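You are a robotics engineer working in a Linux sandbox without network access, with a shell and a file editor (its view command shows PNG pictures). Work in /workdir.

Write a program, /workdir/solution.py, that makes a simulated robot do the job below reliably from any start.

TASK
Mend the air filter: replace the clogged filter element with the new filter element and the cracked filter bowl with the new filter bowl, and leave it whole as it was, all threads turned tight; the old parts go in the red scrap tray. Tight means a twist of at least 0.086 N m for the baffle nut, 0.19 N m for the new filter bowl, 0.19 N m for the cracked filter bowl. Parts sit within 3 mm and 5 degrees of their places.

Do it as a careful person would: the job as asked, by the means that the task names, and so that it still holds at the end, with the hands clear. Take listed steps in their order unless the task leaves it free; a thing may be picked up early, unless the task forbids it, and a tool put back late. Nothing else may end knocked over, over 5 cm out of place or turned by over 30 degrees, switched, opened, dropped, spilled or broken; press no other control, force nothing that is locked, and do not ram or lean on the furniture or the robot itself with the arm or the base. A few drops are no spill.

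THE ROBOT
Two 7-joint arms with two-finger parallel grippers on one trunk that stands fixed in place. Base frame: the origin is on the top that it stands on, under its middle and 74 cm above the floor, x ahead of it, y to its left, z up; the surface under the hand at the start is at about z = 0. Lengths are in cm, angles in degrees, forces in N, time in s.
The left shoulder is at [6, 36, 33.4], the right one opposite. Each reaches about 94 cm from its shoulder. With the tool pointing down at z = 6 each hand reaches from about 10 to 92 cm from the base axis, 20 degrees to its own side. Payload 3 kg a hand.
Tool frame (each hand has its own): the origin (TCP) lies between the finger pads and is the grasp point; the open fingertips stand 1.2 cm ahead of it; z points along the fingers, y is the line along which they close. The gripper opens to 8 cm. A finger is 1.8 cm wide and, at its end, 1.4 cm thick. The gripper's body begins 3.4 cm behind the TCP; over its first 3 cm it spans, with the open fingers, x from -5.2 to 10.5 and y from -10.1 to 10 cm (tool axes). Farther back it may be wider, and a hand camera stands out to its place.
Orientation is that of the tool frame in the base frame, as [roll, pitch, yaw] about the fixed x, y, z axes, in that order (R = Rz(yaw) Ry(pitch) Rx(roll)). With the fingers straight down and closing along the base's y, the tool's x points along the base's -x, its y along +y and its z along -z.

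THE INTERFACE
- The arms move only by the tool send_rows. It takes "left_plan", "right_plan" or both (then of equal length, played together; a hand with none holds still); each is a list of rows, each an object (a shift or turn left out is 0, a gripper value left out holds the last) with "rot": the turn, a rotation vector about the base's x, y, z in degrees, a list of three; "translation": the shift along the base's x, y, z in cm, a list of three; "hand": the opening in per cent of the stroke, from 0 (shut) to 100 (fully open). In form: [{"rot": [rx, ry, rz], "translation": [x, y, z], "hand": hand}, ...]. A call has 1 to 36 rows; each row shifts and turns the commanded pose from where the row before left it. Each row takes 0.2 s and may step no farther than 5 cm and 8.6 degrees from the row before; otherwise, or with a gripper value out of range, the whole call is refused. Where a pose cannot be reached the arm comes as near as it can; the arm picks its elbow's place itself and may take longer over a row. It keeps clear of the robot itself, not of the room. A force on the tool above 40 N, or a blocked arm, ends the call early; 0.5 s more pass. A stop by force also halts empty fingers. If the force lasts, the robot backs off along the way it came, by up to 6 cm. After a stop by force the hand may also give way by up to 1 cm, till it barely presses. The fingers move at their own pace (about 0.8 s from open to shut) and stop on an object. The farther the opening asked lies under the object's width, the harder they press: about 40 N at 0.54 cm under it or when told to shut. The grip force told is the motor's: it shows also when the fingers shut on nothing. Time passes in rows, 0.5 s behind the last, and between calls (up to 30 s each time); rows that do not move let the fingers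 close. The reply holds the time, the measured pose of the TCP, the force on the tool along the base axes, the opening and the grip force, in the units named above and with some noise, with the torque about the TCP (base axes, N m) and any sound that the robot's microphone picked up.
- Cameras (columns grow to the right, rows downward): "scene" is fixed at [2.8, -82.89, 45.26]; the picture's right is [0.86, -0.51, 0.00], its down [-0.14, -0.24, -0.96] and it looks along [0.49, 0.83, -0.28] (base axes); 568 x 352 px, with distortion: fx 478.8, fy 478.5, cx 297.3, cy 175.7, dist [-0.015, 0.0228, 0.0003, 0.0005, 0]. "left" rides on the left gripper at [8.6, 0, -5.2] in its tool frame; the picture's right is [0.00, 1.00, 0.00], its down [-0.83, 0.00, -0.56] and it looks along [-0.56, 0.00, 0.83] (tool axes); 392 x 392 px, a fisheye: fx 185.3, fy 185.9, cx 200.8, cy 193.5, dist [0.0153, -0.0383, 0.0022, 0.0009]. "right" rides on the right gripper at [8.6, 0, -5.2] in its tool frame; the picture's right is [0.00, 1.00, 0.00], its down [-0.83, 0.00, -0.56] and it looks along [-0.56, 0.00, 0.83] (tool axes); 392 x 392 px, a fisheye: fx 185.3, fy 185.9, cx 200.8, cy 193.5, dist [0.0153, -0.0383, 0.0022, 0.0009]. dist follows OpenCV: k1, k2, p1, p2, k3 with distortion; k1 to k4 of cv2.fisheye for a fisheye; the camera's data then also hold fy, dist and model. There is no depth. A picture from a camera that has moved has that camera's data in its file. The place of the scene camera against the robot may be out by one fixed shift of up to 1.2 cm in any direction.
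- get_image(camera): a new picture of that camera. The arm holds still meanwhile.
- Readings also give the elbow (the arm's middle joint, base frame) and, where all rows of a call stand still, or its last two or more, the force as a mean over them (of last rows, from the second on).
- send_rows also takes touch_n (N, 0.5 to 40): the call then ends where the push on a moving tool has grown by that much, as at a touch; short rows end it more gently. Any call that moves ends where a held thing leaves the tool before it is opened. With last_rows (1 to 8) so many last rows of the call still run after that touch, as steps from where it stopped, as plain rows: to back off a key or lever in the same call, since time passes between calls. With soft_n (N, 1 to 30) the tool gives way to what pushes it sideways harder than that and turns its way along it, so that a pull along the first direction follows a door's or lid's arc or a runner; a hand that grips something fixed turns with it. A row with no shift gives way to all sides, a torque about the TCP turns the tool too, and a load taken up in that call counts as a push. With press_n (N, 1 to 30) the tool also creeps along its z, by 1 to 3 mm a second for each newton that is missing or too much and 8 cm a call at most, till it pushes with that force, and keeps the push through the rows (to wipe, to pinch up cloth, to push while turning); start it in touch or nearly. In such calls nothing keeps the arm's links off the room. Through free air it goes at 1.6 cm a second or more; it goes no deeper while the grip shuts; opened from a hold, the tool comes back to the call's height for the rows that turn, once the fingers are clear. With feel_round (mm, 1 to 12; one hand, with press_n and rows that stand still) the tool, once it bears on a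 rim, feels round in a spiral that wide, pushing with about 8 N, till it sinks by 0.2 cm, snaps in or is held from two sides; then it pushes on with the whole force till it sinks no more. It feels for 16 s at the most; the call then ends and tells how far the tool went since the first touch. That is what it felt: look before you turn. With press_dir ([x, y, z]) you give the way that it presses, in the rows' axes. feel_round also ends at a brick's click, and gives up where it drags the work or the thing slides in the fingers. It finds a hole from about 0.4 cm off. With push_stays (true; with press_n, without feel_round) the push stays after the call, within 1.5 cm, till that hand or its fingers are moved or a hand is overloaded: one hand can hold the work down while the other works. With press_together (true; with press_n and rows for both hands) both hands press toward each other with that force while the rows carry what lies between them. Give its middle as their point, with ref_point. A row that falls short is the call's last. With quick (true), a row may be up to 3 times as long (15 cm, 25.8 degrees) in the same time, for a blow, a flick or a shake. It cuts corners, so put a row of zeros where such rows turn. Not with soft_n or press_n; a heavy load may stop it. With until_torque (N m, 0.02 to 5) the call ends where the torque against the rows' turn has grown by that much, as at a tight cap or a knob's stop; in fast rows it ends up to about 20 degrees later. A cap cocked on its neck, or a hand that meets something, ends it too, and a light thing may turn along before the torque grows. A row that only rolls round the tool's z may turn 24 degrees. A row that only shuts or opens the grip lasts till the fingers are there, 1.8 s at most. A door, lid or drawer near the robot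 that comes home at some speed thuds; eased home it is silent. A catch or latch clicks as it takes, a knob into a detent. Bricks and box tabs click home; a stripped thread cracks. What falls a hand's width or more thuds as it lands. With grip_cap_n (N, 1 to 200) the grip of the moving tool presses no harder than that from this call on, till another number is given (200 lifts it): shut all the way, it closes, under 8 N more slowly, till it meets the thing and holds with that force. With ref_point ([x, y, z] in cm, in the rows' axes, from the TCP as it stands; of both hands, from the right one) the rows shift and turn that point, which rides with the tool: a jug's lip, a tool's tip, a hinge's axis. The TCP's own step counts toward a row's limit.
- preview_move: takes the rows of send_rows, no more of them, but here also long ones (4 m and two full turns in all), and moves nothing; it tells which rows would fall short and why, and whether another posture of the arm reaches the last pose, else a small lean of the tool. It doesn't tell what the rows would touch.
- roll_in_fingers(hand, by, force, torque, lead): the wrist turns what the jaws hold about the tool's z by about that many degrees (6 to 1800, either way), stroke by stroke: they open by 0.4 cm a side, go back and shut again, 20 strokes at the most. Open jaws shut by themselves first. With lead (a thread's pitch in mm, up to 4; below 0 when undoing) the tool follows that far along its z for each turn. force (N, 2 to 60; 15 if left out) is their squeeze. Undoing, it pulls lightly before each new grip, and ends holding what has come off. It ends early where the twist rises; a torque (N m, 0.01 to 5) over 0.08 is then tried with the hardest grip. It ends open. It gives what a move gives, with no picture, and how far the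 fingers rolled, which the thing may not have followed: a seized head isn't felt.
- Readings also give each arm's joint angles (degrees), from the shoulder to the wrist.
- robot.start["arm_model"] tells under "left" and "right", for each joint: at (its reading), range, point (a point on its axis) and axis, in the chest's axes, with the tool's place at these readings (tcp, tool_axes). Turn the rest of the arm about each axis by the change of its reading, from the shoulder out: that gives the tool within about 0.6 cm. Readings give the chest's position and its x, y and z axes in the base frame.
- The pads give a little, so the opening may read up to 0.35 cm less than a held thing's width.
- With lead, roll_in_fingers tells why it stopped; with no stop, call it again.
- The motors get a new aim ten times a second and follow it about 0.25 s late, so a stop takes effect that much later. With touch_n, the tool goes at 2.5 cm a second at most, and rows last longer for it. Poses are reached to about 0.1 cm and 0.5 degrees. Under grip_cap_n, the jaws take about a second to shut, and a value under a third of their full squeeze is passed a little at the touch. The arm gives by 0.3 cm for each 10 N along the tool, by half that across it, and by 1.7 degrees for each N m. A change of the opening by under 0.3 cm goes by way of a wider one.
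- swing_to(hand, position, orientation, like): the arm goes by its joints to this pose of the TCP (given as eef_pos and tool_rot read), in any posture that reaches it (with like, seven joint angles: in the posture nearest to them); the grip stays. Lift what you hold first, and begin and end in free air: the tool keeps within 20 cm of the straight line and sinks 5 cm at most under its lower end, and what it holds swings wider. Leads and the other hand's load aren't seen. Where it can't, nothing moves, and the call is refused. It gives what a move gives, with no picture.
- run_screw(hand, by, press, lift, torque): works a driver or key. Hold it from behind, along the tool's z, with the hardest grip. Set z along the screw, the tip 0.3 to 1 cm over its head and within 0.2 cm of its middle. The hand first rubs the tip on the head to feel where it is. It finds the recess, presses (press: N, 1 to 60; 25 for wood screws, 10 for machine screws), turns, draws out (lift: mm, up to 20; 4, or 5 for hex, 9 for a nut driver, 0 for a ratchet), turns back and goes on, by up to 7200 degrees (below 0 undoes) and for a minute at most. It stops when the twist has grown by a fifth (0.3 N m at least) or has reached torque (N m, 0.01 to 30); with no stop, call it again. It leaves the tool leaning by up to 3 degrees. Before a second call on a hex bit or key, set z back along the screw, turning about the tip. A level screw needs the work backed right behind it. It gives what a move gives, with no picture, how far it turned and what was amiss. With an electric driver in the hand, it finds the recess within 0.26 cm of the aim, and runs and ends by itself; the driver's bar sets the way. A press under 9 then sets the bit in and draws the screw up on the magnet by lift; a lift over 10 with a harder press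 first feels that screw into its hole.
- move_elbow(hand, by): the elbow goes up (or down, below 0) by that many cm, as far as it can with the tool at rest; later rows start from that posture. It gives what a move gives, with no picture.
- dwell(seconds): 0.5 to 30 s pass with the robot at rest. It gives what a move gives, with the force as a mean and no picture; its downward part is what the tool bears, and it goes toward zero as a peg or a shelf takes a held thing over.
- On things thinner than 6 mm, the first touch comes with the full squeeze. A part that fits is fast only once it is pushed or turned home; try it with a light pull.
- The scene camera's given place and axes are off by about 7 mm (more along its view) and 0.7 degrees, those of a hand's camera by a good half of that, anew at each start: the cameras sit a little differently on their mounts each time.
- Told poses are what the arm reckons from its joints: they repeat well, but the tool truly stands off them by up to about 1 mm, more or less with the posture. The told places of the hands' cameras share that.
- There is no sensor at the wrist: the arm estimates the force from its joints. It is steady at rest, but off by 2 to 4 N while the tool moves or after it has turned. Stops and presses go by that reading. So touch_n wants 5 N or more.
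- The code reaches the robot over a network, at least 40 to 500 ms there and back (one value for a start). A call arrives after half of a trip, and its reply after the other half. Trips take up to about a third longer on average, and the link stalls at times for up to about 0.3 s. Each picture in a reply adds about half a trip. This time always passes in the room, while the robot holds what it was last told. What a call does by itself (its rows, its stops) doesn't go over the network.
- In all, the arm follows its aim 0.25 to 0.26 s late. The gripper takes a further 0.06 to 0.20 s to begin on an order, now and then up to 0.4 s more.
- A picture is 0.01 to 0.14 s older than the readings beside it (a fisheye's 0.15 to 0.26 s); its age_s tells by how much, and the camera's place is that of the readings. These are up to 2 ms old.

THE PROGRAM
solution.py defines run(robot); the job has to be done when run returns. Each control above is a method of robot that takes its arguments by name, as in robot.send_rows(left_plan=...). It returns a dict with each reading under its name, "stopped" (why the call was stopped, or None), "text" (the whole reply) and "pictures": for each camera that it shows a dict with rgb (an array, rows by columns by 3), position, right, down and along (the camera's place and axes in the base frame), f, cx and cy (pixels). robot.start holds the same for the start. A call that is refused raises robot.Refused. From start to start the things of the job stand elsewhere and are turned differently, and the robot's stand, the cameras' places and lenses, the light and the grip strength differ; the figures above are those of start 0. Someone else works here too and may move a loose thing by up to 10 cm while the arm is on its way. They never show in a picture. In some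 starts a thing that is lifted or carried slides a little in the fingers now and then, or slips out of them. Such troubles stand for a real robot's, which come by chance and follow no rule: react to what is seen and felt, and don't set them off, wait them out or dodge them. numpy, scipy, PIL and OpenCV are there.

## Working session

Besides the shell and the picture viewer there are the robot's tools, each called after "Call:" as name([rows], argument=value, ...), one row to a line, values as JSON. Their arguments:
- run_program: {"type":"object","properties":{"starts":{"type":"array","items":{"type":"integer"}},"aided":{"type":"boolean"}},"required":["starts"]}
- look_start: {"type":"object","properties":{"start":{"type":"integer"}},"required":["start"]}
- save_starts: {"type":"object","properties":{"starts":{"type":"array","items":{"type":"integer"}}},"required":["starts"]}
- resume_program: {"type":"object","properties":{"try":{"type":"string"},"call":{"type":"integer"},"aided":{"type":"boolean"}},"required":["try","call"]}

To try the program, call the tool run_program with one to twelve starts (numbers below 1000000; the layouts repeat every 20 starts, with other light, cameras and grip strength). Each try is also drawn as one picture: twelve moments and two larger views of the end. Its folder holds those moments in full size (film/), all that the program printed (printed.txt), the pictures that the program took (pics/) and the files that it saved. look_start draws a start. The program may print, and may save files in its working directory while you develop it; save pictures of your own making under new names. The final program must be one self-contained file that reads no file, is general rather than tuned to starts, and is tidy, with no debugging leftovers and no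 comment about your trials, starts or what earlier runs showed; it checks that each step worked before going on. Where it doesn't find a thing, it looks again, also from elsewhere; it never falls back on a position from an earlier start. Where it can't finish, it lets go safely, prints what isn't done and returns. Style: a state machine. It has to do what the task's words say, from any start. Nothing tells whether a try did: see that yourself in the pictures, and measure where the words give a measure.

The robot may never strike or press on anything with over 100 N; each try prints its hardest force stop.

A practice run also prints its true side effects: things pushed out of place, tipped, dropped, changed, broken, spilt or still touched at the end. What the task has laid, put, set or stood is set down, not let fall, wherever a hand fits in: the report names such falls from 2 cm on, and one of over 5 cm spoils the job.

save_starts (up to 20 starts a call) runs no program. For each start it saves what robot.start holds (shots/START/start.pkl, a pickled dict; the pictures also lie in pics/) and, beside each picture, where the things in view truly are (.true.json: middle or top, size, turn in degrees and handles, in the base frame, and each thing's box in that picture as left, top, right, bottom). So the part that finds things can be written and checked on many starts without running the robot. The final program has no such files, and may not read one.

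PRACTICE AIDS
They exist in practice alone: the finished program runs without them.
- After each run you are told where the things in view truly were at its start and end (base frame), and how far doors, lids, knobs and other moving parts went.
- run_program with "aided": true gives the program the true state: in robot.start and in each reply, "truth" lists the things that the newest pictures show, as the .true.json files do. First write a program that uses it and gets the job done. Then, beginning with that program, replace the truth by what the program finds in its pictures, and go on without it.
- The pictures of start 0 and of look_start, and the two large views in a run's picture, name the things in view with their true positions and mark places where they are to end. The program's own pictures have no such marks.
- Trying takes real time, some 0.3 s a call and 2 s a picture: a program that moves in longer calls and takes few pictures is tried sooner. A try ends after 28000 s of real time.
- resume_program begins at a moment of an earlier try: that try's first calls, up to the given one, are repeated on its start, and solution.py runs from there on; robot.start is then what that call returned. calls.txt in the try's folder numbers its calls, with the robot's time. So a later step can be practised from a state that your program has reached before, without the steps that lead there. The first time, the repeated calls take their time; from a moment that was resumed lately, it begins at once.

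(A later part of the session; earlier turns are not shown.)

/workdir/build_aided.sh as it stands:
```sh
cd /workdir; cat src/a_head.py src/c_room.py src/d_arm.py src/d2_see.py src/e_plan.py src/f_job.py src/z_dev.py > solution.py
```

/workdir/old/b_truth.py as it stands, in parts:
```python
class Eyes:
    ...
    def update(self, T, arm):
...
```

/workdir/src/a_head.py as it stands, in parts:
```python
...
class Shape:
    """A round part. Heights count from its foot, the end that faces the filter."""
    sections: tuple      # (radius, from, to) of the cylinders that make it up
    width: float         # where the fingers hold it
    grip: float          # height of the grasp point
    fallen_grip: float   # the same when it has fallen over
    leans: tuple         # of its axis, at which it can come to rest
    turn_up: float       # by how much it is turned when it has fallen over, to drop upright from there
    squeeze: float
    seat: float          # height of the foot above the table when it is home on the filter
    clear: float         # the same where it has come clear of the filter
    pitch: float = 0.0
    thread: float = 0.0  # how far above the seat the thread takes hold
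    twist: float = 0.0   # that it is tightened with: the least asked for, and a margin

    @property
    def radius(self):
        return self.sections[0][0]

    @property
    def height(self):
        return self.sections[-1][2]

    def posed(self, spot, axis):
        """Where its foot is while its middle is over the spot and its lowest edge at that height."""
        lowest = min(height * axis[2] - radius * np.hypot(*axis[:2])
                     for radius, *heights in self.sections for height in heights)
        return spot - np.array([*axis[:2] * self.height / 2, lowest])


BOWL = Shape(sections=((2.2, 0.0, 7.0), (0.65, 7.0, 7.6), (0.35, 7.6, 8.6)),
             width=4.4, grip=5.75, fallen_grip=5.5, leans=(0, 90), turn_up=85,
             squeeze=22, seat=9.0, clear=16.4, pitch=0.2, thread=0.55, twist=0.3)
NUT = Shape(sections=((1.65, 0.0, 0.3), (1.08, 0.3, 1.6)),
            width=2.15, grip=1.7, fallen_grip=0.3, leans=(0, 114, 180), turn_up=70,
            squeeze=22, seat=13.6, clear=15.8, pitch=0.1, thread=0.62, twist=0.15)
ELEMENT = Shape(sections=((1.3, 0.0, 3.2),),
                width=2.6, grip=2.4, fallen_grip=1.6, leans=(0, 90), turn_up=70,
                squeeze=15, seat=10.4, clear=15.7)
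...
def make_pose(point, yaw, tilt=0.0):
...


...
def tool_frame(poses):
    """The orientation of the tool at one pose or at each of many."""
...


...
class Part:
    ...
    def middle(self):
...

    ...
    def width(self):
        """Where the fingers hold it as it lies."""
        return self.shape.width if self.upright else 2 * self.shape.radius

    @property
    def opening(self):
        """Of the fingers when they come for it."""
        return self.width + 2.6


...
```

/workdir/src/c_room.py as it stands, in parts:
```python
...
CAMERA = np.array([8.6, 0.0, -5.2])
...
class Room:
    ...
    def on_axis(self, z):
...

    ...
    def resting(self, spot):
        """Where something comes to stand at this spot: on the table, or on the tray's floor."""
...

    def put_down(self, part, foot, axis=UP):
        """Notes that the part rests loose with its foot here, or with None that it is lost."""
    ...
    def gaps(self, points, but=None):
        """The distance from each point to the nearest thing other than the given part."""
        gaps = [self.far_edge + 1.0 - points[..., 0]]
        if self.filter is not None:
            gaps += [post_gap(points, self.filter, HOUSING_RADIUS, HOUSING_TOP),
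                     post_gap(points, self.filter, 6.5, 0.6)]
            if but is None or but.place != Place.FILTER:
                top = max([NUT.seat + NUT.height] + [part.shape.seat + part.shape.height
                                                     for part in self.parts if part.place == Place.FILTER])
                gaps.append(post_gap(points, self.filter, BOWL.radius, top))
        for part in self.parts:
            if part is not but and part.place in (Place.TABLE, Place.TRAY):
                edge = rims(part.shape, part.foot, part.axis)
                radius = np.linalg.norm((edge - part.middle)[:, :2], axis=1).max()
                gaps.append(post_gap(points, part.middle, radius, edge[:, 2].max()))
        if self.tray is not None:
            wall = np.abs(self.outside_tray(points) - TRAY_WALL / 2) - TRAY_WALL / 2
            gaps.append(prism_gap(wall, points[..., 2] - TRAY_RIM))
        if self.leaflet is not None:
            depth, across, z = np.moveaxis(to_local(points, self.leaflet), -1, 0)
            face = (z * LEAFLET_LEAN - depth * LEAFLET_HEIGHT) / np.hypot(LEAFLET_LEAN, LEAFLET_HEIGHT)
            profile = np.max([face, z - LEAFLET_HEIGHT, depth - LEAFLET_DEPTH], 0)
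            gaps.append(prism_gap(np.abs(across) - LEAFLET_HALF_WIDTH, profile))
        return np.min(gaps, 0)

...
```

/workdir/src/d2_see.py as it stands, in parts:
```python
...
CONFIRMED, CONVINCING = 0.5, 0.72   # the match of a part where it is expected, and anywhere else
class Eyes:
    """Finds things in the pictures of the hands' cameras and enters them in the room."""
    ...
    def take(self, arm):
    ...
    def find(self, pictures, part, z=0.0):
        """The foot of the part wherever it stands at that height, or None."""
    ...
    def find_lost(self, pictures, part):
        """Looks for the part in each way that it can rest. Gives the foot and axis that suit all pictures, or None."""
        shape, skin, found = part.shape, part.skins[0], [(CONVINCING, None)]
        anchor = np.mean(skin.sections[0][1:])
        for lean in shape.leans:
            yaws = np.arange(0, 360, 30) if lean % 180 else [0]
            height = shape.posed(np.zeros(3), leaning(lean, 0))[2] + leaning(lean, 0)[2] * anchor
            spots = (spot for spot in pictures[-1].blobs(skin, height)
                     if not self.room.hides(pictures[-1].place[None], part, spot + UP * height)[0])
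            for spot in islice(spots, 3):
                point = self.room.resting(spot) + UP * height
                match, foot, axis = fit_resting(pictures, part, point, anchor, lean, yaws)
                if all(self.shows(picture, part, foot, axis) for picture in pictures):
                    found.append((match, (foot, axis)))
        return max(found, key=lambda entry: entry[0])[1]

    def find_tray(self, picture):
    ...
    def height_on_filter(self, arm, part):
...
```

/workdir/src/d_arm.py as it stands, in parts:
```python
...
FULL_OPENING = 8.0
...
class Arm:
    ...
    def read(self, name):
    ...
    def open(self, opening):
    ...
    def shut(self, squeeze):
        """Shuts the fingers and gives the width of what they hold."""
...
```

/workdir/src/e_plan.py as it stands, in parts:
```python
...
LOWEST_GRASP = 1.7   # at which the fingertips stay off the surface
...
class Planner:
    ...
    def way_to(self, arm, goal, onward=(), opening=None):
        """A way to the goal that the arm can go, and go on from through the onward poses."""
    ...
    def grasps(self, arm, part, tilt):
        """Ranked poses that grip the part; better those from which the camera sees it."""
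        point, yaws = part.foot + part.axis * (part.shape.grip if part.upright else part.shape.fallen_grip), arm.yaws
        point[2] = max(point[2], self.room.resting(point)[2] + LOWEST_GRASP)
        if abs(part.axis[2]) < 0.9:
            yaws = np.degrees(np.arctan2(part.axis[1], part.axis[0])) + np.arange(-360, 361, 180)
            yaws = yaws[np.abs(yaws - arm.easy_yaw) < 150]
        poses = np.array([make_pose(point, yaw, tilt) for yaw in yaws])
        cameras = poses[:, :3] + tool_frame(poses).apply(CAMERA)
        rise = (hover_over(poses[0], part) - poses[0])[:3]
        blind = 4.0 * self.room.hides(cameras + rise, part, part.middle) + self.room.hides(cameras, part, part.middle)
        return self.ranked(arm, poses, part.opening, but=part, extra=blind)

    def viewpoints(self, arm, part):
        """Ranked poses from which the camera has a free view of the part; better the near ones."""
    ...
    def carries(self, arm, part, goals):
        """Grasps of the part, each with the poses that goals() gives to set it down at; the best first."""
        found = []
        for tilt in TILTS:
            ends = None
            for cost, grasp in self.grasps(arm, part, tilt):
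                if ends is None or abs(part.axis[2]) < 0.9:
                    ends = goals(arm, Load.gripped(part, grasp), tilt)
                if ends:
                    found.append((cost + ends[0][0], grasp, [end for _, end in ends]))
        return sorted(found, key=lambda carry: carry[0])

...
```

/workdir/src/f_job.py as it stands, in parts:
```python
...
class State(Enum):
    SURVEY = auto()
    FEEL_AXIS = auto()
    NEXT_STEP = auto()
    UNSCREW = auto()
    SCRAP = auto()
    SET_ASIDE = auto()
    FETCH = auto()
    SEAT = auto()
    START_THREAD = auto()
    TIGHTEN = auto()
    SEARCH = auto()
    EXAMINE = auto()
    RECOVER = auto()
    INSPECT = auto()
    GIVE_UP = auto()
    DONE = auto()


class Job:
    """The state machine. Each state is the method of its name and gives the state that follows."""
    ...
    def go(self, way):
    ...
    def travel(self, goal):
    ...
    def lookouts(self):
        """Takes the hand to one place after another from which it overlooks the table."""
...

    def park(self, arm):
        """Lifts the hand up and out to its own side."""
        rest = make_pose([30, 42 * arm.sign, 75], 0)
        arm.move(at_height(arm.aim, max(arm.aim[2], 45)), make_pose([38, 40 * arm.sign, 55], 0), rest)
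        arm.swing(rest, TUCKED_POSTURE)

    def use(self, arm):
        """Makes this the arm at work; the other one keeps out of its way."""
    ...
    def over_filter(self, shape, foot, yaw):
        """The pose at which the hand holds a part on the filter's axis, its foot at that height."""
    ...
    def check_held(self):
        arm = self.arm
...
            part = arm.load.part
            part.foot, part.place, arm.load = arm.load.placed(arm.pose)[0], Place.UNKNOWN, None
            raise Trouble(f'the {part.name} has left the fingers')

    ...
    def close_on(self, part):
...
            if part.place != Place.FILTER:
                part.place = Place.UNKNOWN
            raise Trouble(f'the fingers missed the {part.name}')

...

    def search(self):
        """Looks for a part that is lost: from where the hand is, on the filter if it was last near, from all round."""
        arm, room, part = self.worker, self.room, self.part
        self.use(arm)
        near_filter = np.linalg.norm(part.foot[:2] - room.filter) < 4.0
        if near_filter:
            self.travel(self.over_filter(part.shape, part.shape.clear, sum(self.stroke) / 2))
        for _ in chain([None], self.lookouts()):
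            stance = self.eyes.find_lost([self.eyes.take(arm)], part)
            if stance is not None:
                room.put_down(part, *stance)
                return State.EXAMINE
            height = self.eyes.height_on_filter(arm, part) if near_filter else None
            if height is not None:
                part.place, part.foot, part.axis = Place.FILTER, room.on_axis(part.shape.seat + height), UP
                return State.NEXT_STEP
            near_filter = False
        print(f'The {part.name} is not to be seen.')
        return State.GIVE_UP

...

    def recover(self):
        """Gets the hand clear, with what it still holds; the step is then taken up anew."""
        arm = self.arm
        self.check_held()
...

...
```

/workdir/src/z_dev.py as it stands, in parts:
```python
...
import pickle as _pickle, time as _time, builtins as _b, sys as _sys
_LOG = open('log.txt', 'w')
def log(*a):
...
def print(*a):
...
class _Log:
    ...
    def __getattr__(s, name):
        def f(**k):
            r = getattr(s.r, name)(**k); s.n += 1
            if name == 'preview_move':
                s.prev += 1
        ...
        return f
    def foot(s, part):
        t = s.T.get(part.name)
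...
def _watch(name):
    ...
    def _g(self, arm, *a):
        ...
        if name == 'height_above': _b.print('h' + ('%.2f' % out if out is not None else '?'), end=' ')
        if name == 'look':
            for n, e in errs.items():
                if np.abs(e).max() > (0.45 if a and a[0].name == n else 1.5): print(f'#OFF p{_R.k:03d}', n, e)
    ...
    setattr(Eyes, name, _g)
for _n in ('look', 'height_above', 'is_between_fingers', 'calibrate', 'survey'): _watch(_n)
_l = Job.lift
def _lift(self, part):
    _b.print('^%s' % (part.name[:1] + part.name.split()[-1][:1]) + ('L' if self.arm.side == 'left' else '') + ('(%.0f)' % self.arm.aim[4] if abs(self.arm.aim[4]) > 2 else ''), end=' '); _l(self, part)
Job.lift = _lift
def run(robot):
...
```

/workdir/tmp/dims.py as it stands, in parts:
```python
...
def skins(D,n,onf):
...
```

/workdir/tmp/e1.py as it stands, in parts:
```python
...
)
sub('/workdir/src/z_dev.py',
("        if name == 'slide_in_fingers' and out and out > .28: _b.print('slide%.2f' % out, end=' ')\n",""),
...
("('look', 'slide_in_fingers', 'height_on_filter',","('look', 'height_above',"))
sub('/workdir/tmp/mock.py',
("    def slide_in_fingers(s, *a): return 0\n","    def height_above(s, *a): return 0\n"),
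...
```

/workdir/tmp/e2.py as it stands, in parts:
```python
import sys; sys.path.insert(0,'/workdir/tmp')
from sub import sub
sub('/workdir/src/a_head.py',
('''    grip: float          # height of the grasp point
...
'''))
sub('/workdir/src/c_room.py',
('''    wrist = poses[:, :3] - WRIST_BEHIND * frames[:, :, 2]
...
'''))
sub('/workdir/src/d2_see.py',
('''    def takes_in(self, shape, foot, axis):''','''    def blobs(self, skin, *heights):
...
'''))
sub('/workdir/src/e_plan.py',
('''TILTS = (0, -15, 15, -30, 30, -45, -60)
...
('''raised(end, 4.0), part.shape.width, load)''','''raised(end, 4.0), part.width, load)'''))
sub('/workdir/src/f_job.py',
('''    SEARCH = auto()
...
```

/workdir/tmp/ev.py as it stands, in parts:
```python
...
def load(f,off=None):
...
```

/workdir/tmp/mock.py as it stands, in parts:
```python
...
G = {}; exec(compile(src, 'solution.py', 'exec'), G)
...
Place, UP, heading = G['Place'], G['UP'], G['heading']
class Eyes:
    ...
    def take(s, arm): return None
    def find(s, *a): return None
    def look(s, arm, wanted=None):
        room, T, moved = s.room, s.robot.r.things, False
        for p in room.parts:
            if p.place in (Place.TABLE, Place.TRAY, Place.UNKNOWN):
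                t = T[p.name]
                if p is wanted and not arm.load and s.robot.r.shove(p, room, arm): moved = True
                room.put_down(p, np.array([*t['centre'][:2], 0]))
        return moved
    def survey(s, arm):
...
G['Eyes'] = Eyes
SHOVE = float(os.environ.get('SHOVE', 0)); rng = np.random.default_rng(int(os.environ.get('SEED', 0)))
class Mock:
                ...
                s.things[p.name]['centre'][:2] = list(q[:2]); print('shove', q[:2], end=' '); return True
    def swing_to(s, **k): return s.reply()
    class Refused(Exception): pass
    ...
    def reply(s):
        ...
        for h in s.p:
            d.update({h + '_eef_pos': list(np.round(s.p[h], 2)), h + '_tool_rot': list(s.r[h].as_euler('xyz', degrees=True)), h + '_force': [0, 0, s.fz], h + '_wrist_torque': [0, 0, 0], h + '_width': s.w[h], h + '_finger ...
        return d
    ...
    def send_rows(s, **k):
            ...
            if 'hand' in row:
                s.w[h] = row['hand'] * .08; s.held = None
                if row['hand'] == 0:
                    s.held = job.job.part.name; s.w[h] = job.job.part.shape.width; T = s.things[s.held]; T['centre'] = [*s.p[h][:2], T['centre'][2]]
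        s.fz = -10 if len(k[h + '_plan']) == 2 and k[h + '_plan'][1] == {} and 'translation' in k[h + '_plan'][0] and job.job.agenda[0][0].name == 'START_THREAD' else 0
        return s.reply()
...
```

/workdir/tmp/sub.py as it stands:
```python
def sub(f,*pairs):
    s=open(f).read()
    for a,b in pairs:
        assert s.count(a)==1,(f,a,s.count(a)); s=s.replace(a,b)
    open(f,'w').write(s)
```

```bash
cd /workdir && cat > tmp/e3.py <<'EOF'
import sys; sys.path.insert(0,'/workdir/tmp')
from sub import sub
s=open('/workdir/src/f_job.py').read()
a=s.index('    def search(self):'); b=s.index('    def recover(self):')
s=s[:a]+'''    def search(self):
        """Looks for a part that is lost: on the table, from where the hand is and from all round, then on the filter."""
        arm, room, eyes, part = self.worker, self.room, self.eyes, self.part
        self.use(arm)
        for _ in chain([None], self.lookouts()):
            if eyes.find_lost([eyes.take(arm)], part) and eyes.find_lost(self.close_views(part), part):
                return State.NEXT_STEP
        self.travel(self.over_filter(part.shape, part.shape.clear + 1.0, sum(self.stroke) / 2))
        height = eyes.height_on_filter(arm, part)
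        if height is None:
            print(f'The {part.name} is not to be seen.')
            return State.GIVE_UP
        part.place, part.foot, part.axis = Place.FILTER, room.on_axis(part.shape.seat + height), UP
        return State.NEXT_STEP

'''+s[b:]
open('/workdir/src/f_job.py','w').write(s)
sub('/workdir/src/f_job.py',
('    EXAMINE = auto()\n',''),
('''    def park(self, arm):''','''    def close_views(self, part):
        """Pictures of the part from close by, from two sides if the hand gets there."""
        arm, pictures = self.arm, {}
        arm.open(FULL_OPENING)
        for _, pose in self.planner.viewpoints(arm, part)[:100]:
            if len(pictures) < 2 and all(abs(pose[3] - yaw) >= 75 for yaw in pictures):
                way = self.planner.way_to(arm, pose)
                if way is not None:
                    self.go(way)
                    pictures[pose[3]] = self.eyes.take(arm)
        return list(pictures.values()) or [self.eyes.take(arm)]

    def park(self, arm):'''),
('''        if abs(self.arm.shut(part.shape.squeeze) - part.width) > 0.3:
            if part.place != Place.FILTER:
                part.place = Place.UNKNOWN
''','''        excess = self.arm.shut(part.shape.squeeze) - part.width
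        if abs(excess) > 0.3:
            if part.place != Place.FILTER or excess < -1.0:
                part.place = Place.UNKNOWN
'''))
sub('/workdir/src/c_room.py',
('''                top = max([NUT.seat + NUT.height] + [part.shape.seat + part.shape.height
                                                     for part in self.parts if part.place == Place.FILTER])
''','''                top = max([NUT.seat + NUT.height] + [part.shape.seat + part.shape.height for part in self.parts
                                                     if part.place in (Place.FILTER, Place.UNKNOWN)])
'''))
sub('/workdir/src/d2_see.py',
('''        """Looks for the part in each way that it can rest. Gives the foot and axis that suit all pictures, or None."""
        shape, skin, found = part.shape, part.skins[0], [(CONVINCING, None)]
''','''        """Enters the part in that way of resting which suits all of the pictures best. Tells whether one does."""
        shape, skin, found = part.shape, part.skins[0], [(CONVINCING, None, UP)]
'''),
('''                    found.append((match, (foot, axis)))
        return max(found, key=lambda entry: entry[0])[1]
''','''                    found.append((match, foot, axis))
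        self.room.put_down(part, *max(found, key=lambda entry: entry[0])[1:])
        return part.place != Place.UNKNOWN
'''))
sub('/workdir/src/z_dev.py',
("        if name == 'look':\n","        if name == 'look':\n"),
("_l = Job.lift\n",'''_fl = Eyes.find_lost
def _find_lost(self, pictures, part):
    out = _fl(self, pictures, part); t = _R.T.get(part.name)
    txt = 'none' if not out else 'lean%.0f' % np.degrees(np.arccos(part.axis[2])) + ' %s' % np.round(part.middle[:2], 1)
    log('      -> find_lost', len(pictures), txt, np.round(part.axis, 2))
    if len(pictures) > 1: _b.print('found', txt, '(true %s %s)' % (t['tilt'], t['centre']) if t else '', end=' ')
    return out
Eyes.find_lost = _find_lost
_l = Job.lift
'''),
("_l(self, part)\n","_l(self, part); _R.lifted(part)\n"),
("            r = getattr(s.r, name)(**k); s.n += 1\n","            if name == 'send_rows' and s.armed: s.drop(k)\n            r = getattr(s.r, name)(**k); s.n += 1\n"),
("    def foot(s, part):",'''    armed = False; lifts = None; rng = None
    def lifted(s, part):
        if not _DROPS: return
        if s.rng is None:
            s.rng = np.random.default_rng(int(s.start['pictures']['scene']['rgb'].sum())); s.lifts = {}
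            s.todo = [_DROPS[s.rng.integers(len(_DROPS))]]
        s.lifts[part.name] = s.lifts.get(part.name, 0) + 1
        s.armed = (part.name, s.lifts[part.name]) in s.todo
    def drop(s, k):
        plan = k[s.job.arm.side + '_plan']
        if len(plan) > 5 and s.job.arm.load and 'touch_n' not in k:
            s.armed = False; j = int(s.rng.integers(0, max(len(plan) - 6, 1))); w = s.job.arm.load.part.width
            plan[j] = dict(plan[j], hand=(w + 0.6) / .08); plan[j + 4] = dict(plan[j + 4], hand=0)
            print('#DROP', s.job.part.name, j, len(plan))
    def foot(s, part):'''),
("_LOG = open","_DROPS = []\n_LOG = open"),
("'calibrate', 'survey')","'calibrate', 'survey')"))
sub('/workdir/tmp/mock.py',
("    def find(s, *a): return None\n",'''    def find(s, *a): return None
    def find_lost(s, pictures, part):
        t = s.robot.r.things[part.name]; axis = t.get('axis', UP)
        s.room.put_down(part, np.array([*t['centre'][:2], 0]) - axis * part.shape.height / 2, axis); return True
'''),
("            if p.place in (Place.TABLE, Place.TRAY, Place.UNKNOWN):\n","            if p.place in (Place.TABLE, Place.TRAY) or (p.place == Place.UNKNOWN and not s.robot.job.stroke):\n"),
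("                room.put_down(p, np.array([*t['centre'][:2], 0]))\n","                s.find_lost(None, p)\n"),
('''                s.w[h] = row['hand'] * .08; s.held = None
''','''                if s.held and s.turned is not None:
                    T = s.things[s.held]; axis = (s.r[h] * s.turned).apply(T.get('axis', UP)); lean = np.degrees(np.arccos(np.clip(axis[2], -1, 1))); shape = job.job.part.shape
                    if len(shape.sections) == 1 and lean > 90: lean, axis = 180 - lean, -axis
                    lean = min(shape.leans, key=lambda l: abs(l - lean)); T['axis'] = G['leaning'](lean, np.degrees(np.arctan2(axis[1], axis[0])))
                s.w[h] = row['hand'] * .08; s.held = None
'''),
("s.w[h] = job.job.part.shape.width;","s.w[h] = job.job.part.width; s.turned = s.r[h].inv();"),
("        s.fz = -10 if",'''        p = job.job.part; room = job.job.room
        if s.held and job.job.arm.load and len(k[h + '_plan']) > 5 and s.p[h][2] > 9 and 'touch_n' not in k and ('f', p.name) not in s.turn and rng.random() < FALL:
            s.turn['f', p.name] = 1
            for _ in range(99):
                q = np.array([*s.p[h][:2], 0]) + heading(rng.uniform(0, 360)) * rng.uniform(0, 15); axis = G['leaning'](rng.choice(p.shape.leans[1:]), rng.uniform(0, 360))
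                edge = G['rims'](p.shape, p.shape.posed(room.resting(q), axis), axis)
                if min(room.gaps(edge, p).min(), G['robot_gap'](edge).min()) > 0.2: break
            s.things[s.held].update(centre=[*q[:2], 1], axis=axis); print('FALL', q[:2], axis, end=' '); s.held = None; s.w[h] = 0
        s.fz = -10 if'''),
("SHOVE = float(","FALL = float(os.environ.get('FALL', 0)); SHOVE = float("),
("_finger_force': 0}","_finger_force': 10 * (s.held is not None or s.w[h] == 0)}"))
EOF
python3 tmp/e3.py && sh build_aided.sh && cat > tmp/mk.sh <<'EOF'
cat "$@" | tr '\n' ' ' | sed 's/The filter is mended. (0.0, 180.0)/OK/g; s/s \([0-9]*\): /s\n\1: /g; s/ (true [^)]*)//g; s/Trouble: the [a-z ]* has left the fingers search//g; s/found lean\([0-9]*\) \[[^]]*\]/L\1/g; s/#[A-Z]* p[0-9]* [a-z ]*\[[^]]*\]\( 0\)\?//g; s/  */ /g' | cut -c1-${W:-400}
EOF
(python3 tmp/mock.py 0 8 11 12 14 15 16 18 > tmp/o0.txt 2>&1 & FALL=0.25 SEED=2 python3 tmp/mock.py > tmp/o1.txt 2>&1; wait); sh tmp/mk.sh tmp/o0.txt tmp/o1.txt
```

```text
0: ^cb ^bn ^ce ^cb ^ne ^bn ^nb OK 4s
8: ^cb ^bn ^ce(-15) ^cb(-30) ^ne ^bn ^nb OK 3s
11: ^cb ^bn ^ceL ^cbL ^ne(15) ^ne ^bn ^nb OK 4s
12: ^cb ^bn ^ce ^cb ^ne(15) ^ne ^bn ^nb OK 4s
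14: ^cb ^bn ^ce(-30) ^cbL ^ne(-15) ^ne ^bn ^nb OK 6s
15: ^cb ^bn ^ce ^cb ^ne(-45) ^ne ^bn ^nb OK 5s
16: ^cb ^bn ^ceL ^cbL ^neL(-30) ^ne ^bn ^nb OK 3s
18: ^cb ^bn ^ce(-15) ^cbL ^ne ^bn ^nb OK 3s
0: ^cb ^bn ^ce ^cb ^ne FALL [42. 13.9] [-0.8 0.6 0. ] ^ne(25) search ^ne ^bn ^nb OK 7s
1: ^cb ^bn ^ce ^cb ^ne ^bn ^nb OK 4s
2: ^cb ^bn ^ce ^cb ^ne ^bn FALL [42.2 13.5] [ 0. -0. -1.] Trouble: the baffle nut is out of reach Trouble: the baffle nut is out of reach Trouble: the baffle nut is out of reach Trouble: the baffle nut is out of reach Trouble: the baffle nut is out of reach Trouble: the baffle nut is out of reach give_up Not done: start thread (baffle nut) Not done: tighten (baffle nut) Not done: start thread (new
3: ^cb ^bn ^ce ^cb ^ne FALL [27. 2.4] [-0.7 -0.7 0. ] Trouble: the new filter element is out of reach Trouble: the new filter element is out of reach Trouble: the new filter element is out of reach Trouble: the new filter element is out of reach Trouble: the new filter element is out of reach Trouble: the new filter element is out of reach give_up Not done: seat (new filter element) Not done: star
4: ^cb ^bn ^ce ^cb ^ne ^bn FALL [11.8 26.9] [ 0. 0. -1.] Trouble: the baffle nut is out of reach Trouble: the baffle nut is out of reach Trouble: the baffle nut is out of reach Trouble: the baffle nut is out of reach Trouble: the baffle nut is out of reach Trouble: the baffle nut is out of reach give_up Not done: start thread (baffle nut) Not done: tighten (baffle nut) Not done: start thread (new 
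5: ^cb FALL [ 49.8 -28.3] [-0.8 -0.7 0. ] ^bn ^ce ^cb(15) search ^ne FALL [25.4 -5.8] [ 0.7 -0.7 0. ] ^ne(-45) search ^ne ^bn FALL [31.7 15.3] [-0.7 0.6 -0.4] Trouble: the baffle nut is out of reach Trouble: the baffle nut is out of reach Trouble: the baffle nut is out of reach Trouble: the baffle nut is out of reach Trouble: the baffle nut is out of reach give_up Not done: start thread (baffle nu
6: ^cb ^bn ^ce ^cb ^ne ^bn FALL [38.2 10.4] [ 0.3 0.9 -0.4] Trouble: the baffle nut is out of reach Trouble: the baffle nut is out of reach Trouble: the baffle nut is out of reach Trouble: the baffle nut is out of reach Trouble: the baffle nut is out of reach Trouble: the baffle nut is out of reach give_up Not done: start thread (baffle nut) Not done: tighten (baffle nut) Not done: start thread (n
7: ^cb ^bn ^ce ^cb ^ne ^bn ^nb FALL [45.9 13.2] [0. 1. 0.] Trouble: the new filter bowl is out of reach Trouble: the new filter bowl is out of reach Trouble: the new filter bowl is out of reach Trouble: the new filter bowl is out of reach Trouble: the new filter bowl is out of reach Trouble: the new filter bowl is out of reach give_up Not done: start thread (new filter bowl) Not done: tighten (new
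8: ^cb ^bn ^ce(-15) ^cb(-30) ^ne ^bn FALL [27.3 13.4] [ 0.9 -0.2 -0.4] Trouble: the baffle nut is out of reach Trouble: the baffle nut is out of reach Trouble: the baffle nut is out of reach Trouble: the baffle nut is out of reach Trouble: the baffle nut is out of reach Trouble: the baffle nut is out of reach give_up Not done: start thread (baffle nut) Not done: tighten (baffle nut) Not done: star
9: ^cb ^bn ^ce ^cb ^ne FALL [11.9 14.9] [-1. 0. 0.] ^ne(-45) search ^ne ^bn FALL [24.8 7.2] [ 0. -0. -1.] ^bnL(-45) search ^bn search ^bn(25) search ^bn ^nb OK 12s
10: ^cb FALL [ 49.7 -20.7] [-0.8 -0.6 0. ] ^bn ^ce ^cb(15) search ^ne FALL [34.7 19.8] [-0.7 -0.7 0. ] ^neL(15) search ^ne ^bn FALL [27.7 17.6] [-0.9 0.2 -0.4] ^bn(-45) search ^bn ^nb FALL [26.9 16.5] [ 0.5 -0.9 0. ] ^nb search ^nbL search ^nb OK 12s
11: ^cb ^bn ^ceL ^cbL ^ne(15) ^ne ^bn ^nb FALL [17.9 16.1] [0.8 0.6 0. ] Trouble: the new filter bowl is out of reach Trouble: the new filter bowl is out of reach Trouble: the new filter bowl is out of reach Trouble: the new filter bowl is out of reach Trouble: the new filter bowl is out of reach Trouble: the new filter bowl is out of reach give_up Not done: start thread (new filter bowl) Not done
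12: ^cb ^bn ^ce ^cb ^ne(15) ^ne ^bn ^nb OK 5s
13: ^cb ^bn ^ce ^cb ^ne ^bn FALL [32.4 8.3] [-0. 0. -1.] ^bn(-45) search ^bnL(25) search ^bn ^nb OK 13s
14: ^cb ^bn ^ce(-30) ^cbL ^ne(-15) ^ne FALL [ 7. 17.2] [0.9 0.3 0. ] ^ne(15) search ^ne ^bn FALL [20.1 2.3] [-0. -0. -1.] Trouble: the baffle nut is out of reach Trouble: the baffle nut is out of reach Trouble: the baffle nut is out of reach Trouble: the baffle nut is out of reach Trouble: the baffle nut is out of reach give_up Not done: start thread (baffle nut) Not done: tighten (baffle nut) Not
15: ^cb ^bn ^ce ^cb ^ne(-45) ^ne FALL [31.9 -7.6] [ 0.6 -0.8 0. ] Trouble: the new filter element is out of reach Trouble: the new filter element is out of reach Trouble: the new filter element is out of reach Trouble: the new filter element is out of reach Trouble: the new filter element is out of reach Trouble: the new filter element is out of reach give_up Not done: seat (new filter element) No
16: ^cb ^bn ^ceL ^cbL ^neL(-30) ^ne ^bn FALL [ 5.7 10.6] [ 0.9 -0. -0.4] Trouble: the baffle nut is out of reach Trouble: the baffle nut is out of reach Trouble: the baffle nut is out of reach Trouble: the baffle nut is out of reach Trouble: the baffle nut is out of reach Trouble: the baffle nut is out of reach give_up Not done: start thread (baffle nut) Not done: tighten (baffle nut) Not done: st
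17: ^cb ^bn ^ce ^cb(-15) FALL [ 13.7 -25.2] [-0.9 -0.4 0. ] ^cbL search ^ne ^bn FALL [36.4 14. ] [ 0.7 -0.6 -0.4] Trouble: the baffle nut is out of reach Trouble: the baffle nut is out of reach Trouble: the baffle nut is out of reach Trouble: the baffle nut is out of reach Trouble: the baffle nut is out of reach Trouble: the baffle nut is out of reach give_up Not done: start thread (baffle nut) No
18: ^cb ^bn ^ce(-15) ^cbL ^ne ^bn ^nb FALL [32. 12.5] [-0.9 -0.4 0. ] Trouble: the new filter bowl is out of reach Trouble: the new filter bowl is out of reach Trouble: the new filter bowl is out of reach Trouble: the new filter bowl is out of reach Trouble: the new filter bowl is out of reach Trouble: the new filter bowl is out of reach give_up Not done: start thread (new filter bowl) Not done: t
19: ^cb ^bn ^ce ^cb ^ne ^bn FALL [27.2 7.5] [ 0. 0. -1.] Trouble: the baffle nut is out of reach Trouble: the baffle nut is out of reach Trouble: the baffle nut is out of reach Trouble: the baffle nut is out of reach Trouble: the baffle nut is out of reach Trouble: the baffle nut is out of reach give_up Not done: start thread (baffle nut) Not done: tighten (baffle nut) Not done: start thread (new 
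```

```bash
cd /workdir && cat > tmp/e4.py <<'EOF'
import sys; sys.path.insert(0,'/workdir/tmp')
from sub import sub
sub('/workdir/src/a_head.py',
("    fallen_grip: float   # the same when it has fallen over\n","    fallen_grips: tuple  # the same when it has fallen over, for a hand that leans over its top, and over its foot\n"),
("fallen_grip=5.5","fallen_grips=(5.5, 1.8)"),("fallen_grip=0.3","fallen_grips=(0.3, 0.3)"),("fallen_grip=1.6","fallen_grips=(1.6, 1.6)"),
('''        return self.shape.width if self.upright else 2 * self.shape.radius
''','''        return self.shape.width if self.upright else 2 * self.shape.radius

    def grasp_point(self, yaw, tilt):
        over_foot = tilt * (heading(yaw) @ self.axis) > 0
        return self.foot + self.axis * (self.shape.grip if self.upright else self.shape.fallen_grips[int(over_foot)])
'''),
('''        """Where the fingers hold it as it lies."""
''',''),
('''        return self.width + 2.6
''','''        return self.width + (2.6 if self.upright else 3.4)
'''))
s=open('/workdir/src/e_plan.py').read()
a=s.index("        point, yaws = part.foot"); b=s.index("        cameras = poses[:, :3] + tool_frame(poses).apply(CAMERA)\n        rise")
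s=s[:a]+'''        poses = np.array([make_pose(part.grasp_point(yaw, tilt), yaw, tilt) for yaw in arm.yaws])
        poses[:, 2] = np.maximum(poses[:, 2], self.room.resting(part.middle)[2] + LOWEST_GRASP)
        askew = np.abs(tool_frame(poses).apply([0, 1, 0]) @ part.axis)
        usable = askew * part.shape.height < 4.5
        poses, askew = poses[usable], askew[usable]
'''+s[b:]
open('/workdir/src/e_plan.py','w').write(s)
sub('/workdir/src/e_plan.py',("extra=blind)","extra=blind + 10 * askew)"),
('''            ends = None
            for cost, grasp in self.grasps(arm, part, tilt):
                if ends is None or abs(part.axis[2]) < 0.9:
''','''            ends = None
            for cost, grasp in islice(self.grasps(arm, part, tilt), None if part.upright else 5):
                if ends is None or not part.upright:
'''))
sub('/workdir/src/f_job.py',
("        if arm.load and abs(arm.read('width') - arm.load.part.width) > 0.45:","        if arm.load and arm.read('width') < 0.7 * arm.load.part.shape.width:"),
('''        excess = self.arm.shut(part.shape.squeeze) - part.width
        if abs(excess) > 0.3:
            if part.place != Place.FILTER or excess < -1.0:
''','''        width = self.arm.shut(part.shape.squeeze)
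        empty = width < 0.7 * part.shape.width
        if empty or (part.upright and abs(width - part.width) > 0.3):
            if empty or part.place != Place.FILTER:
'''))
sub('/workdir/tmp/mock.py',("s.turned = s.r[h].inv();","s.turned = s.r[h].inv(); s.align(h);"),
("    def swing_to(",'''    def align(s, h):
        T = s.things[s.held]; a = T.get('axis', UP); y = s.r[h].apply([0, 1, 0])
        if abs(a @ y) < 0.7:
            l = a * [1, 1, 0]; m = l - y * (l @ y)
            if np.linalg.norm(l) > 0.1: T['axis'] = m / np.linalg.norm(m) * np.linalg.norm(l) + a * UP
    def swing_to('''))
EOF
python3 tmp/e4.py && sh build_aided.sh && sed -i 's/s\/  \*\/ \/g/s\/\\(Trouble: the [a-z ]* is out of reach \\)\\+\/OUT \/g; s\/\\(Not done: [a-z ]*([a-z ]*) \\)\\+\/\/g; s\/  *\/ \/g/' tmp/mk.sh && (FALL=0.25 SEED=1 python3 tmp/mock.py > tmp/o0.txt 2>&1 & FALL=0.25 SEED=2 python3 tmp/mock.py > tmp/o1.txt 2>&1; wait); sh tmp/mk.sh tmp/o0.txt tmp/o1.txt | grep FALL
```

```text
0: ^cb ^bn ^ce ^cb ^ne ^bn FALL [32.2 7.9] [ 0. -0. -1.] ^bn(25) search ^bn(25) search ^bn ^nb FALL [31.1 27.2] [-0.2 1. 0. ] ^nb(-30) search ^nb(-45) search ^nb OK 43s
1: ^cb ^bn ^ce ^cb ^ne FALL [18.7 12.8] [-0.8 -0.7 0. ] ^ne(25) search ^ne ^bn FALL [18.9 11.1] [-0.8 -0.5 -0.4] ^bn(25) search ^bn ^nb OK 27s
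2: ^cb FALL [ 56.3 -31.3] [ 0.2 -1. 0. ] ^bn ^ce ^cb(-15) search ^ne FALL [39.9 0.8] [ 0.7 -0.7 0. ] ^ne(15) search ^ne ^bn ^nb FALL [24.3 1.7] [ 1. -0.2 0. ] ^nb search ^nb OK 19s
3: ^cb ^bn ^ce ^cb ^ne ^bn FALL [22.8 20.5] [-0. 0. -1.] ^bn(25) search ^bn(25) search ^bn ^nb OK 23s
4: ^cb ^bn ^ce ^cb ^ne ^bn FALL [28.4 18.9] [ 0.1 -0.9 -0.4] ^bn search ^bn(25) search ^bn ^nb FALL [ 5.2 20.6] [-0.3 1. 0. ] ^nb search ^nb OK 24s
5: ^cb FALL [ 59.9 -31.3] [-0.3 1. 0. ] ^bn ^ce ^cb(-15) search ^ne FALL [20.7 15.3] [-0.7 -0.7 0. ] ^ne search ^ne(-45) search ^ne ^bn FALL [29.5 16.9] [ 0. 0. -1.] ^bn(-45) search ^bn(-45) search ^bn(-45) search ^bn ^nb OK 77s
6: ^cb ^bn ^ce ^cb FALL [ 41.7 -27. ] [-0.8 -0.6 0. ] ^cb search ^ne ^bn ^nb OK 7s
7: ^cb FALL [ 49.8 -26.1] [-0.2 -1. 0. ] ^bn ^ce ^cb search ^ne ^bn FALL [43.5 12.6] [ 0.5 -0.8 -0.4] ^bn(25) search ^bn ^nb FALL [22.7 20.4] [0.6 0.8 0. ] ^nb(15) search ^nb(-45) search ^nb OK 30s
8: ^cb FALL [ 30. -12.4] [ 0.7 -0.7 0. ] ^bn ^ce(-15) ^cbL search ^ne FALL [29.1 24. ] [ 0. -1. 0.] ^ne(15) search ^ne ^bn ^nb FALL [25.4 11.9] [0.7 0.7 0. ] ^nb(15) search ^nb OK 16s
9: ^cb FALL [ 41.7 -28.8] [1. 0.2 0. ] ^bn ^ce ^cb(-15) search ^ne ^bn FALL [13.3 4.7] [ 0. -0.9 -0.4] ^bn(25) search ^bn ^nb OK 15s
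10: ^cb ^bn ^ce ^cb(-15) ^ne FALL [25.7 11.5] [-0.7 -0.7 0. ] ^ne(25) search ^ne(-45) search ^ne ^bn FALL [36.1 14.5] [ 0. 0. -1.] OUT give_up (0.0, 180.0) 26s
11: ^cb FALL [22.2 -9.7] [-1. 0.1 0. ] ^bn ^ceL ^cbL search ^ne(15) ^ne ^bn FALL [34.2 8.9] [ 0. 0. -1.] ^bn search ^bn(-45) search ^bn(25) search ^bn ^nb OK 48s
13: ^cb FALL [40.3 -3.2] [-0.8 -0.7 0. ] ^bn ^ce ^cb(15) search ^cb ^ne ^bn ^nb OK 19s
14: ^cb ^bn ^ce(-30) ^cbL ^ne(-15) ^ne ^bn ^nb FALL [15.1 -1.9] [1. 0.3 0. ] ^nb search ^nb OK 12s
16: ^cb FALL [ 42.7 -22.4] [0.7 0.8 0. ] ^bn ^ceL ^cbL(-15) search ^ne ^bn ^nb FALL [18.9 17.9] [0.6 0.8 0. ] ^nb search ^nb OK 8s
17: ^cb ^bn ^ce ^cb(-15) FALL [ 27.2 -27.6] [-0.2 1. 0. ] ^cbL search ^ne ^bn ^nb OK 3s
18: ^cb ^bn ^ce(-15) ^cbL ^ne ^bn ^nb FALL [19.2 22.4] [1. 0.1 0. ] ^nb(-15) search ^nb(25) search ^nb OK 16s
19: ^cb ^bn ^ce ^cb ^ne ^bn ^nb FALL [27.5 25.8] [0.9 0.5 0. ] ^nb(15) search ^nb OK 10s
0: ^cb ^bn ^ce ^cb ^ne FALL [42. 13.9] [-0.8 0.6 0. ] ^ne(25) search ^ne ^bn ^nb OK 16s
2: ^cb ^bn ^ce ^cb ^ne ^bn FALL [42.2 13.5] [ 0. -0. -1.] OUT give_up (0.0, 180.0) 3s
3: ^cb ^bn ^ce ^cb ^ne FALL [27. 2.4] [-0.7 -0.7 0. ] ^ne(25) search ^ne ^bn ^nb OK 4s
4: ^cb ^bn ^ce ^cb ^ne FALL [ 6.3 16.5] [0.9 0.4 0. ] ^ne(-45) search ^ne ^bn ^nb FALL [ 5.6 17.6] [-0.8 0.6 0. ] ^nb(-45) search ^nb OK 18s
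5: ^cb ^bn ^ce ^cb(-15) ^ne ^bn FALL [32.3 15.6] [-0. -0. -1.] ^bn(-45) search ^bn(-45) search ^bn(25) search ^bn ^nb FALL [30.9 -7.2] [0.8 0.6 0. ] ^nb search ^nb search ^nb search ^nb search ^nb search ^nb search ^nb search ^nb give_up (0.0, 180.0) 100s
7: ^cb FALL [ 49.3 -25.6] [ 0.3 -1. 0. ] ^bn ^ce ^cb search ^ne ^bn ^nb FALL [43.2 7. ] [0.5 0.9 0. ] ^nb(15) search ^nb OK 16s
8: ^cb ^bn ^ce(-15) ^cb(-30) FALL [ 14.3 -20.6] [0.1 1. 0. ] ^ne FALL [26. 18.6] [-1. 0. 0.] ^ne(25) search ^ne ^bn ^nb FALL [25.6 12.6] [0.5 0.8 0. ] ^nb(25) search ^nb OK 10s
9: ^cb FALL [ 43.7 -10.4] [-1. 0.3 0. ] ^bn ^ce ^cb(15) search ^ne ^bn ^nb FALL [15.5 23.4] [0.2 1. 0. ] OUT give_up (0.0, 180.0) 2s
10: ^cb FALL [ 40.9 -15.5] [ 0.5 -0.9 0. ] ^bn ^ce ^cb(15) search ^ne ^bn FALL [27.9 16.1] [-0. 0. -1.] ^bn(-45) search ^bn(-45) search ^bn ^nb OK 29s
12: ^cb ^bn ^ce ^cb ^ne(15) ^ne FALL [19.4 23.2] [ 0.1 -1. 0. ] ^ne(15) search ^ne ^bn FALL [25.8 28. ] [ 0. 0. -1.] ^bn(25) search ^bn(25) search ^bn ^nb OK 33s
13: ^cb ^bn ^ce ^cb ^ne ^bn ^nb FALL [31.9 7.4] [ 0.6 -0.8 0. ] ^nb(25) search ^nb OK 12s
14: ^cb ^bn ^ce(-30) ^cbL FALL [ 31.9 -20.6] [0.1 1. 0. ] ^cbL search ^ne(-15) ^ne ^bn FALL [10.2 24.4] [-0. -0. -1.] ^bn search ^bn(25) search ^bn(25) search ^bn ^nb FALL [25.6 6.5] [0.8 0.6 0. ] ^nb search ^nb OK 50s
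15: ^cb ^bn ^ce ^cb ^ne(-45) ^ne ^bn ^nb FALL [14.8 9.8] [0.5 0.9 0. ] ^nb(-45) search ^nb OK 8s
16: ^cb FALL [ 28.6 -21.1] [-0.1 -1. 0. ] ^bn ^ceL ^cbL search ^ne ^bn ^nb FALL [21.5 8.8] [ 0.3 -1. 0. ] ^nb(-15) search ^nb search ^nb OK 9s
18: ^cb ^bn ^ce(-15) ^cbL FALL [ 21.3 -22. ] [-0.3 -1. 0. ] ^ne ^bn ^nb OK 3s
19: ^cb FALL [ 24.7 -10.1] [-0.2 1. 0. ] ^bn ^ce ^cbL(-15) search ^ne FALL [29.6 25.8] [-1. 0.1 0. ] ^ne(15) search ^ne ^bn ^nb FALL [24.2 27.8] [ 0.4 -0.9 0. ] ^nb search ^nb OK 14s 
```

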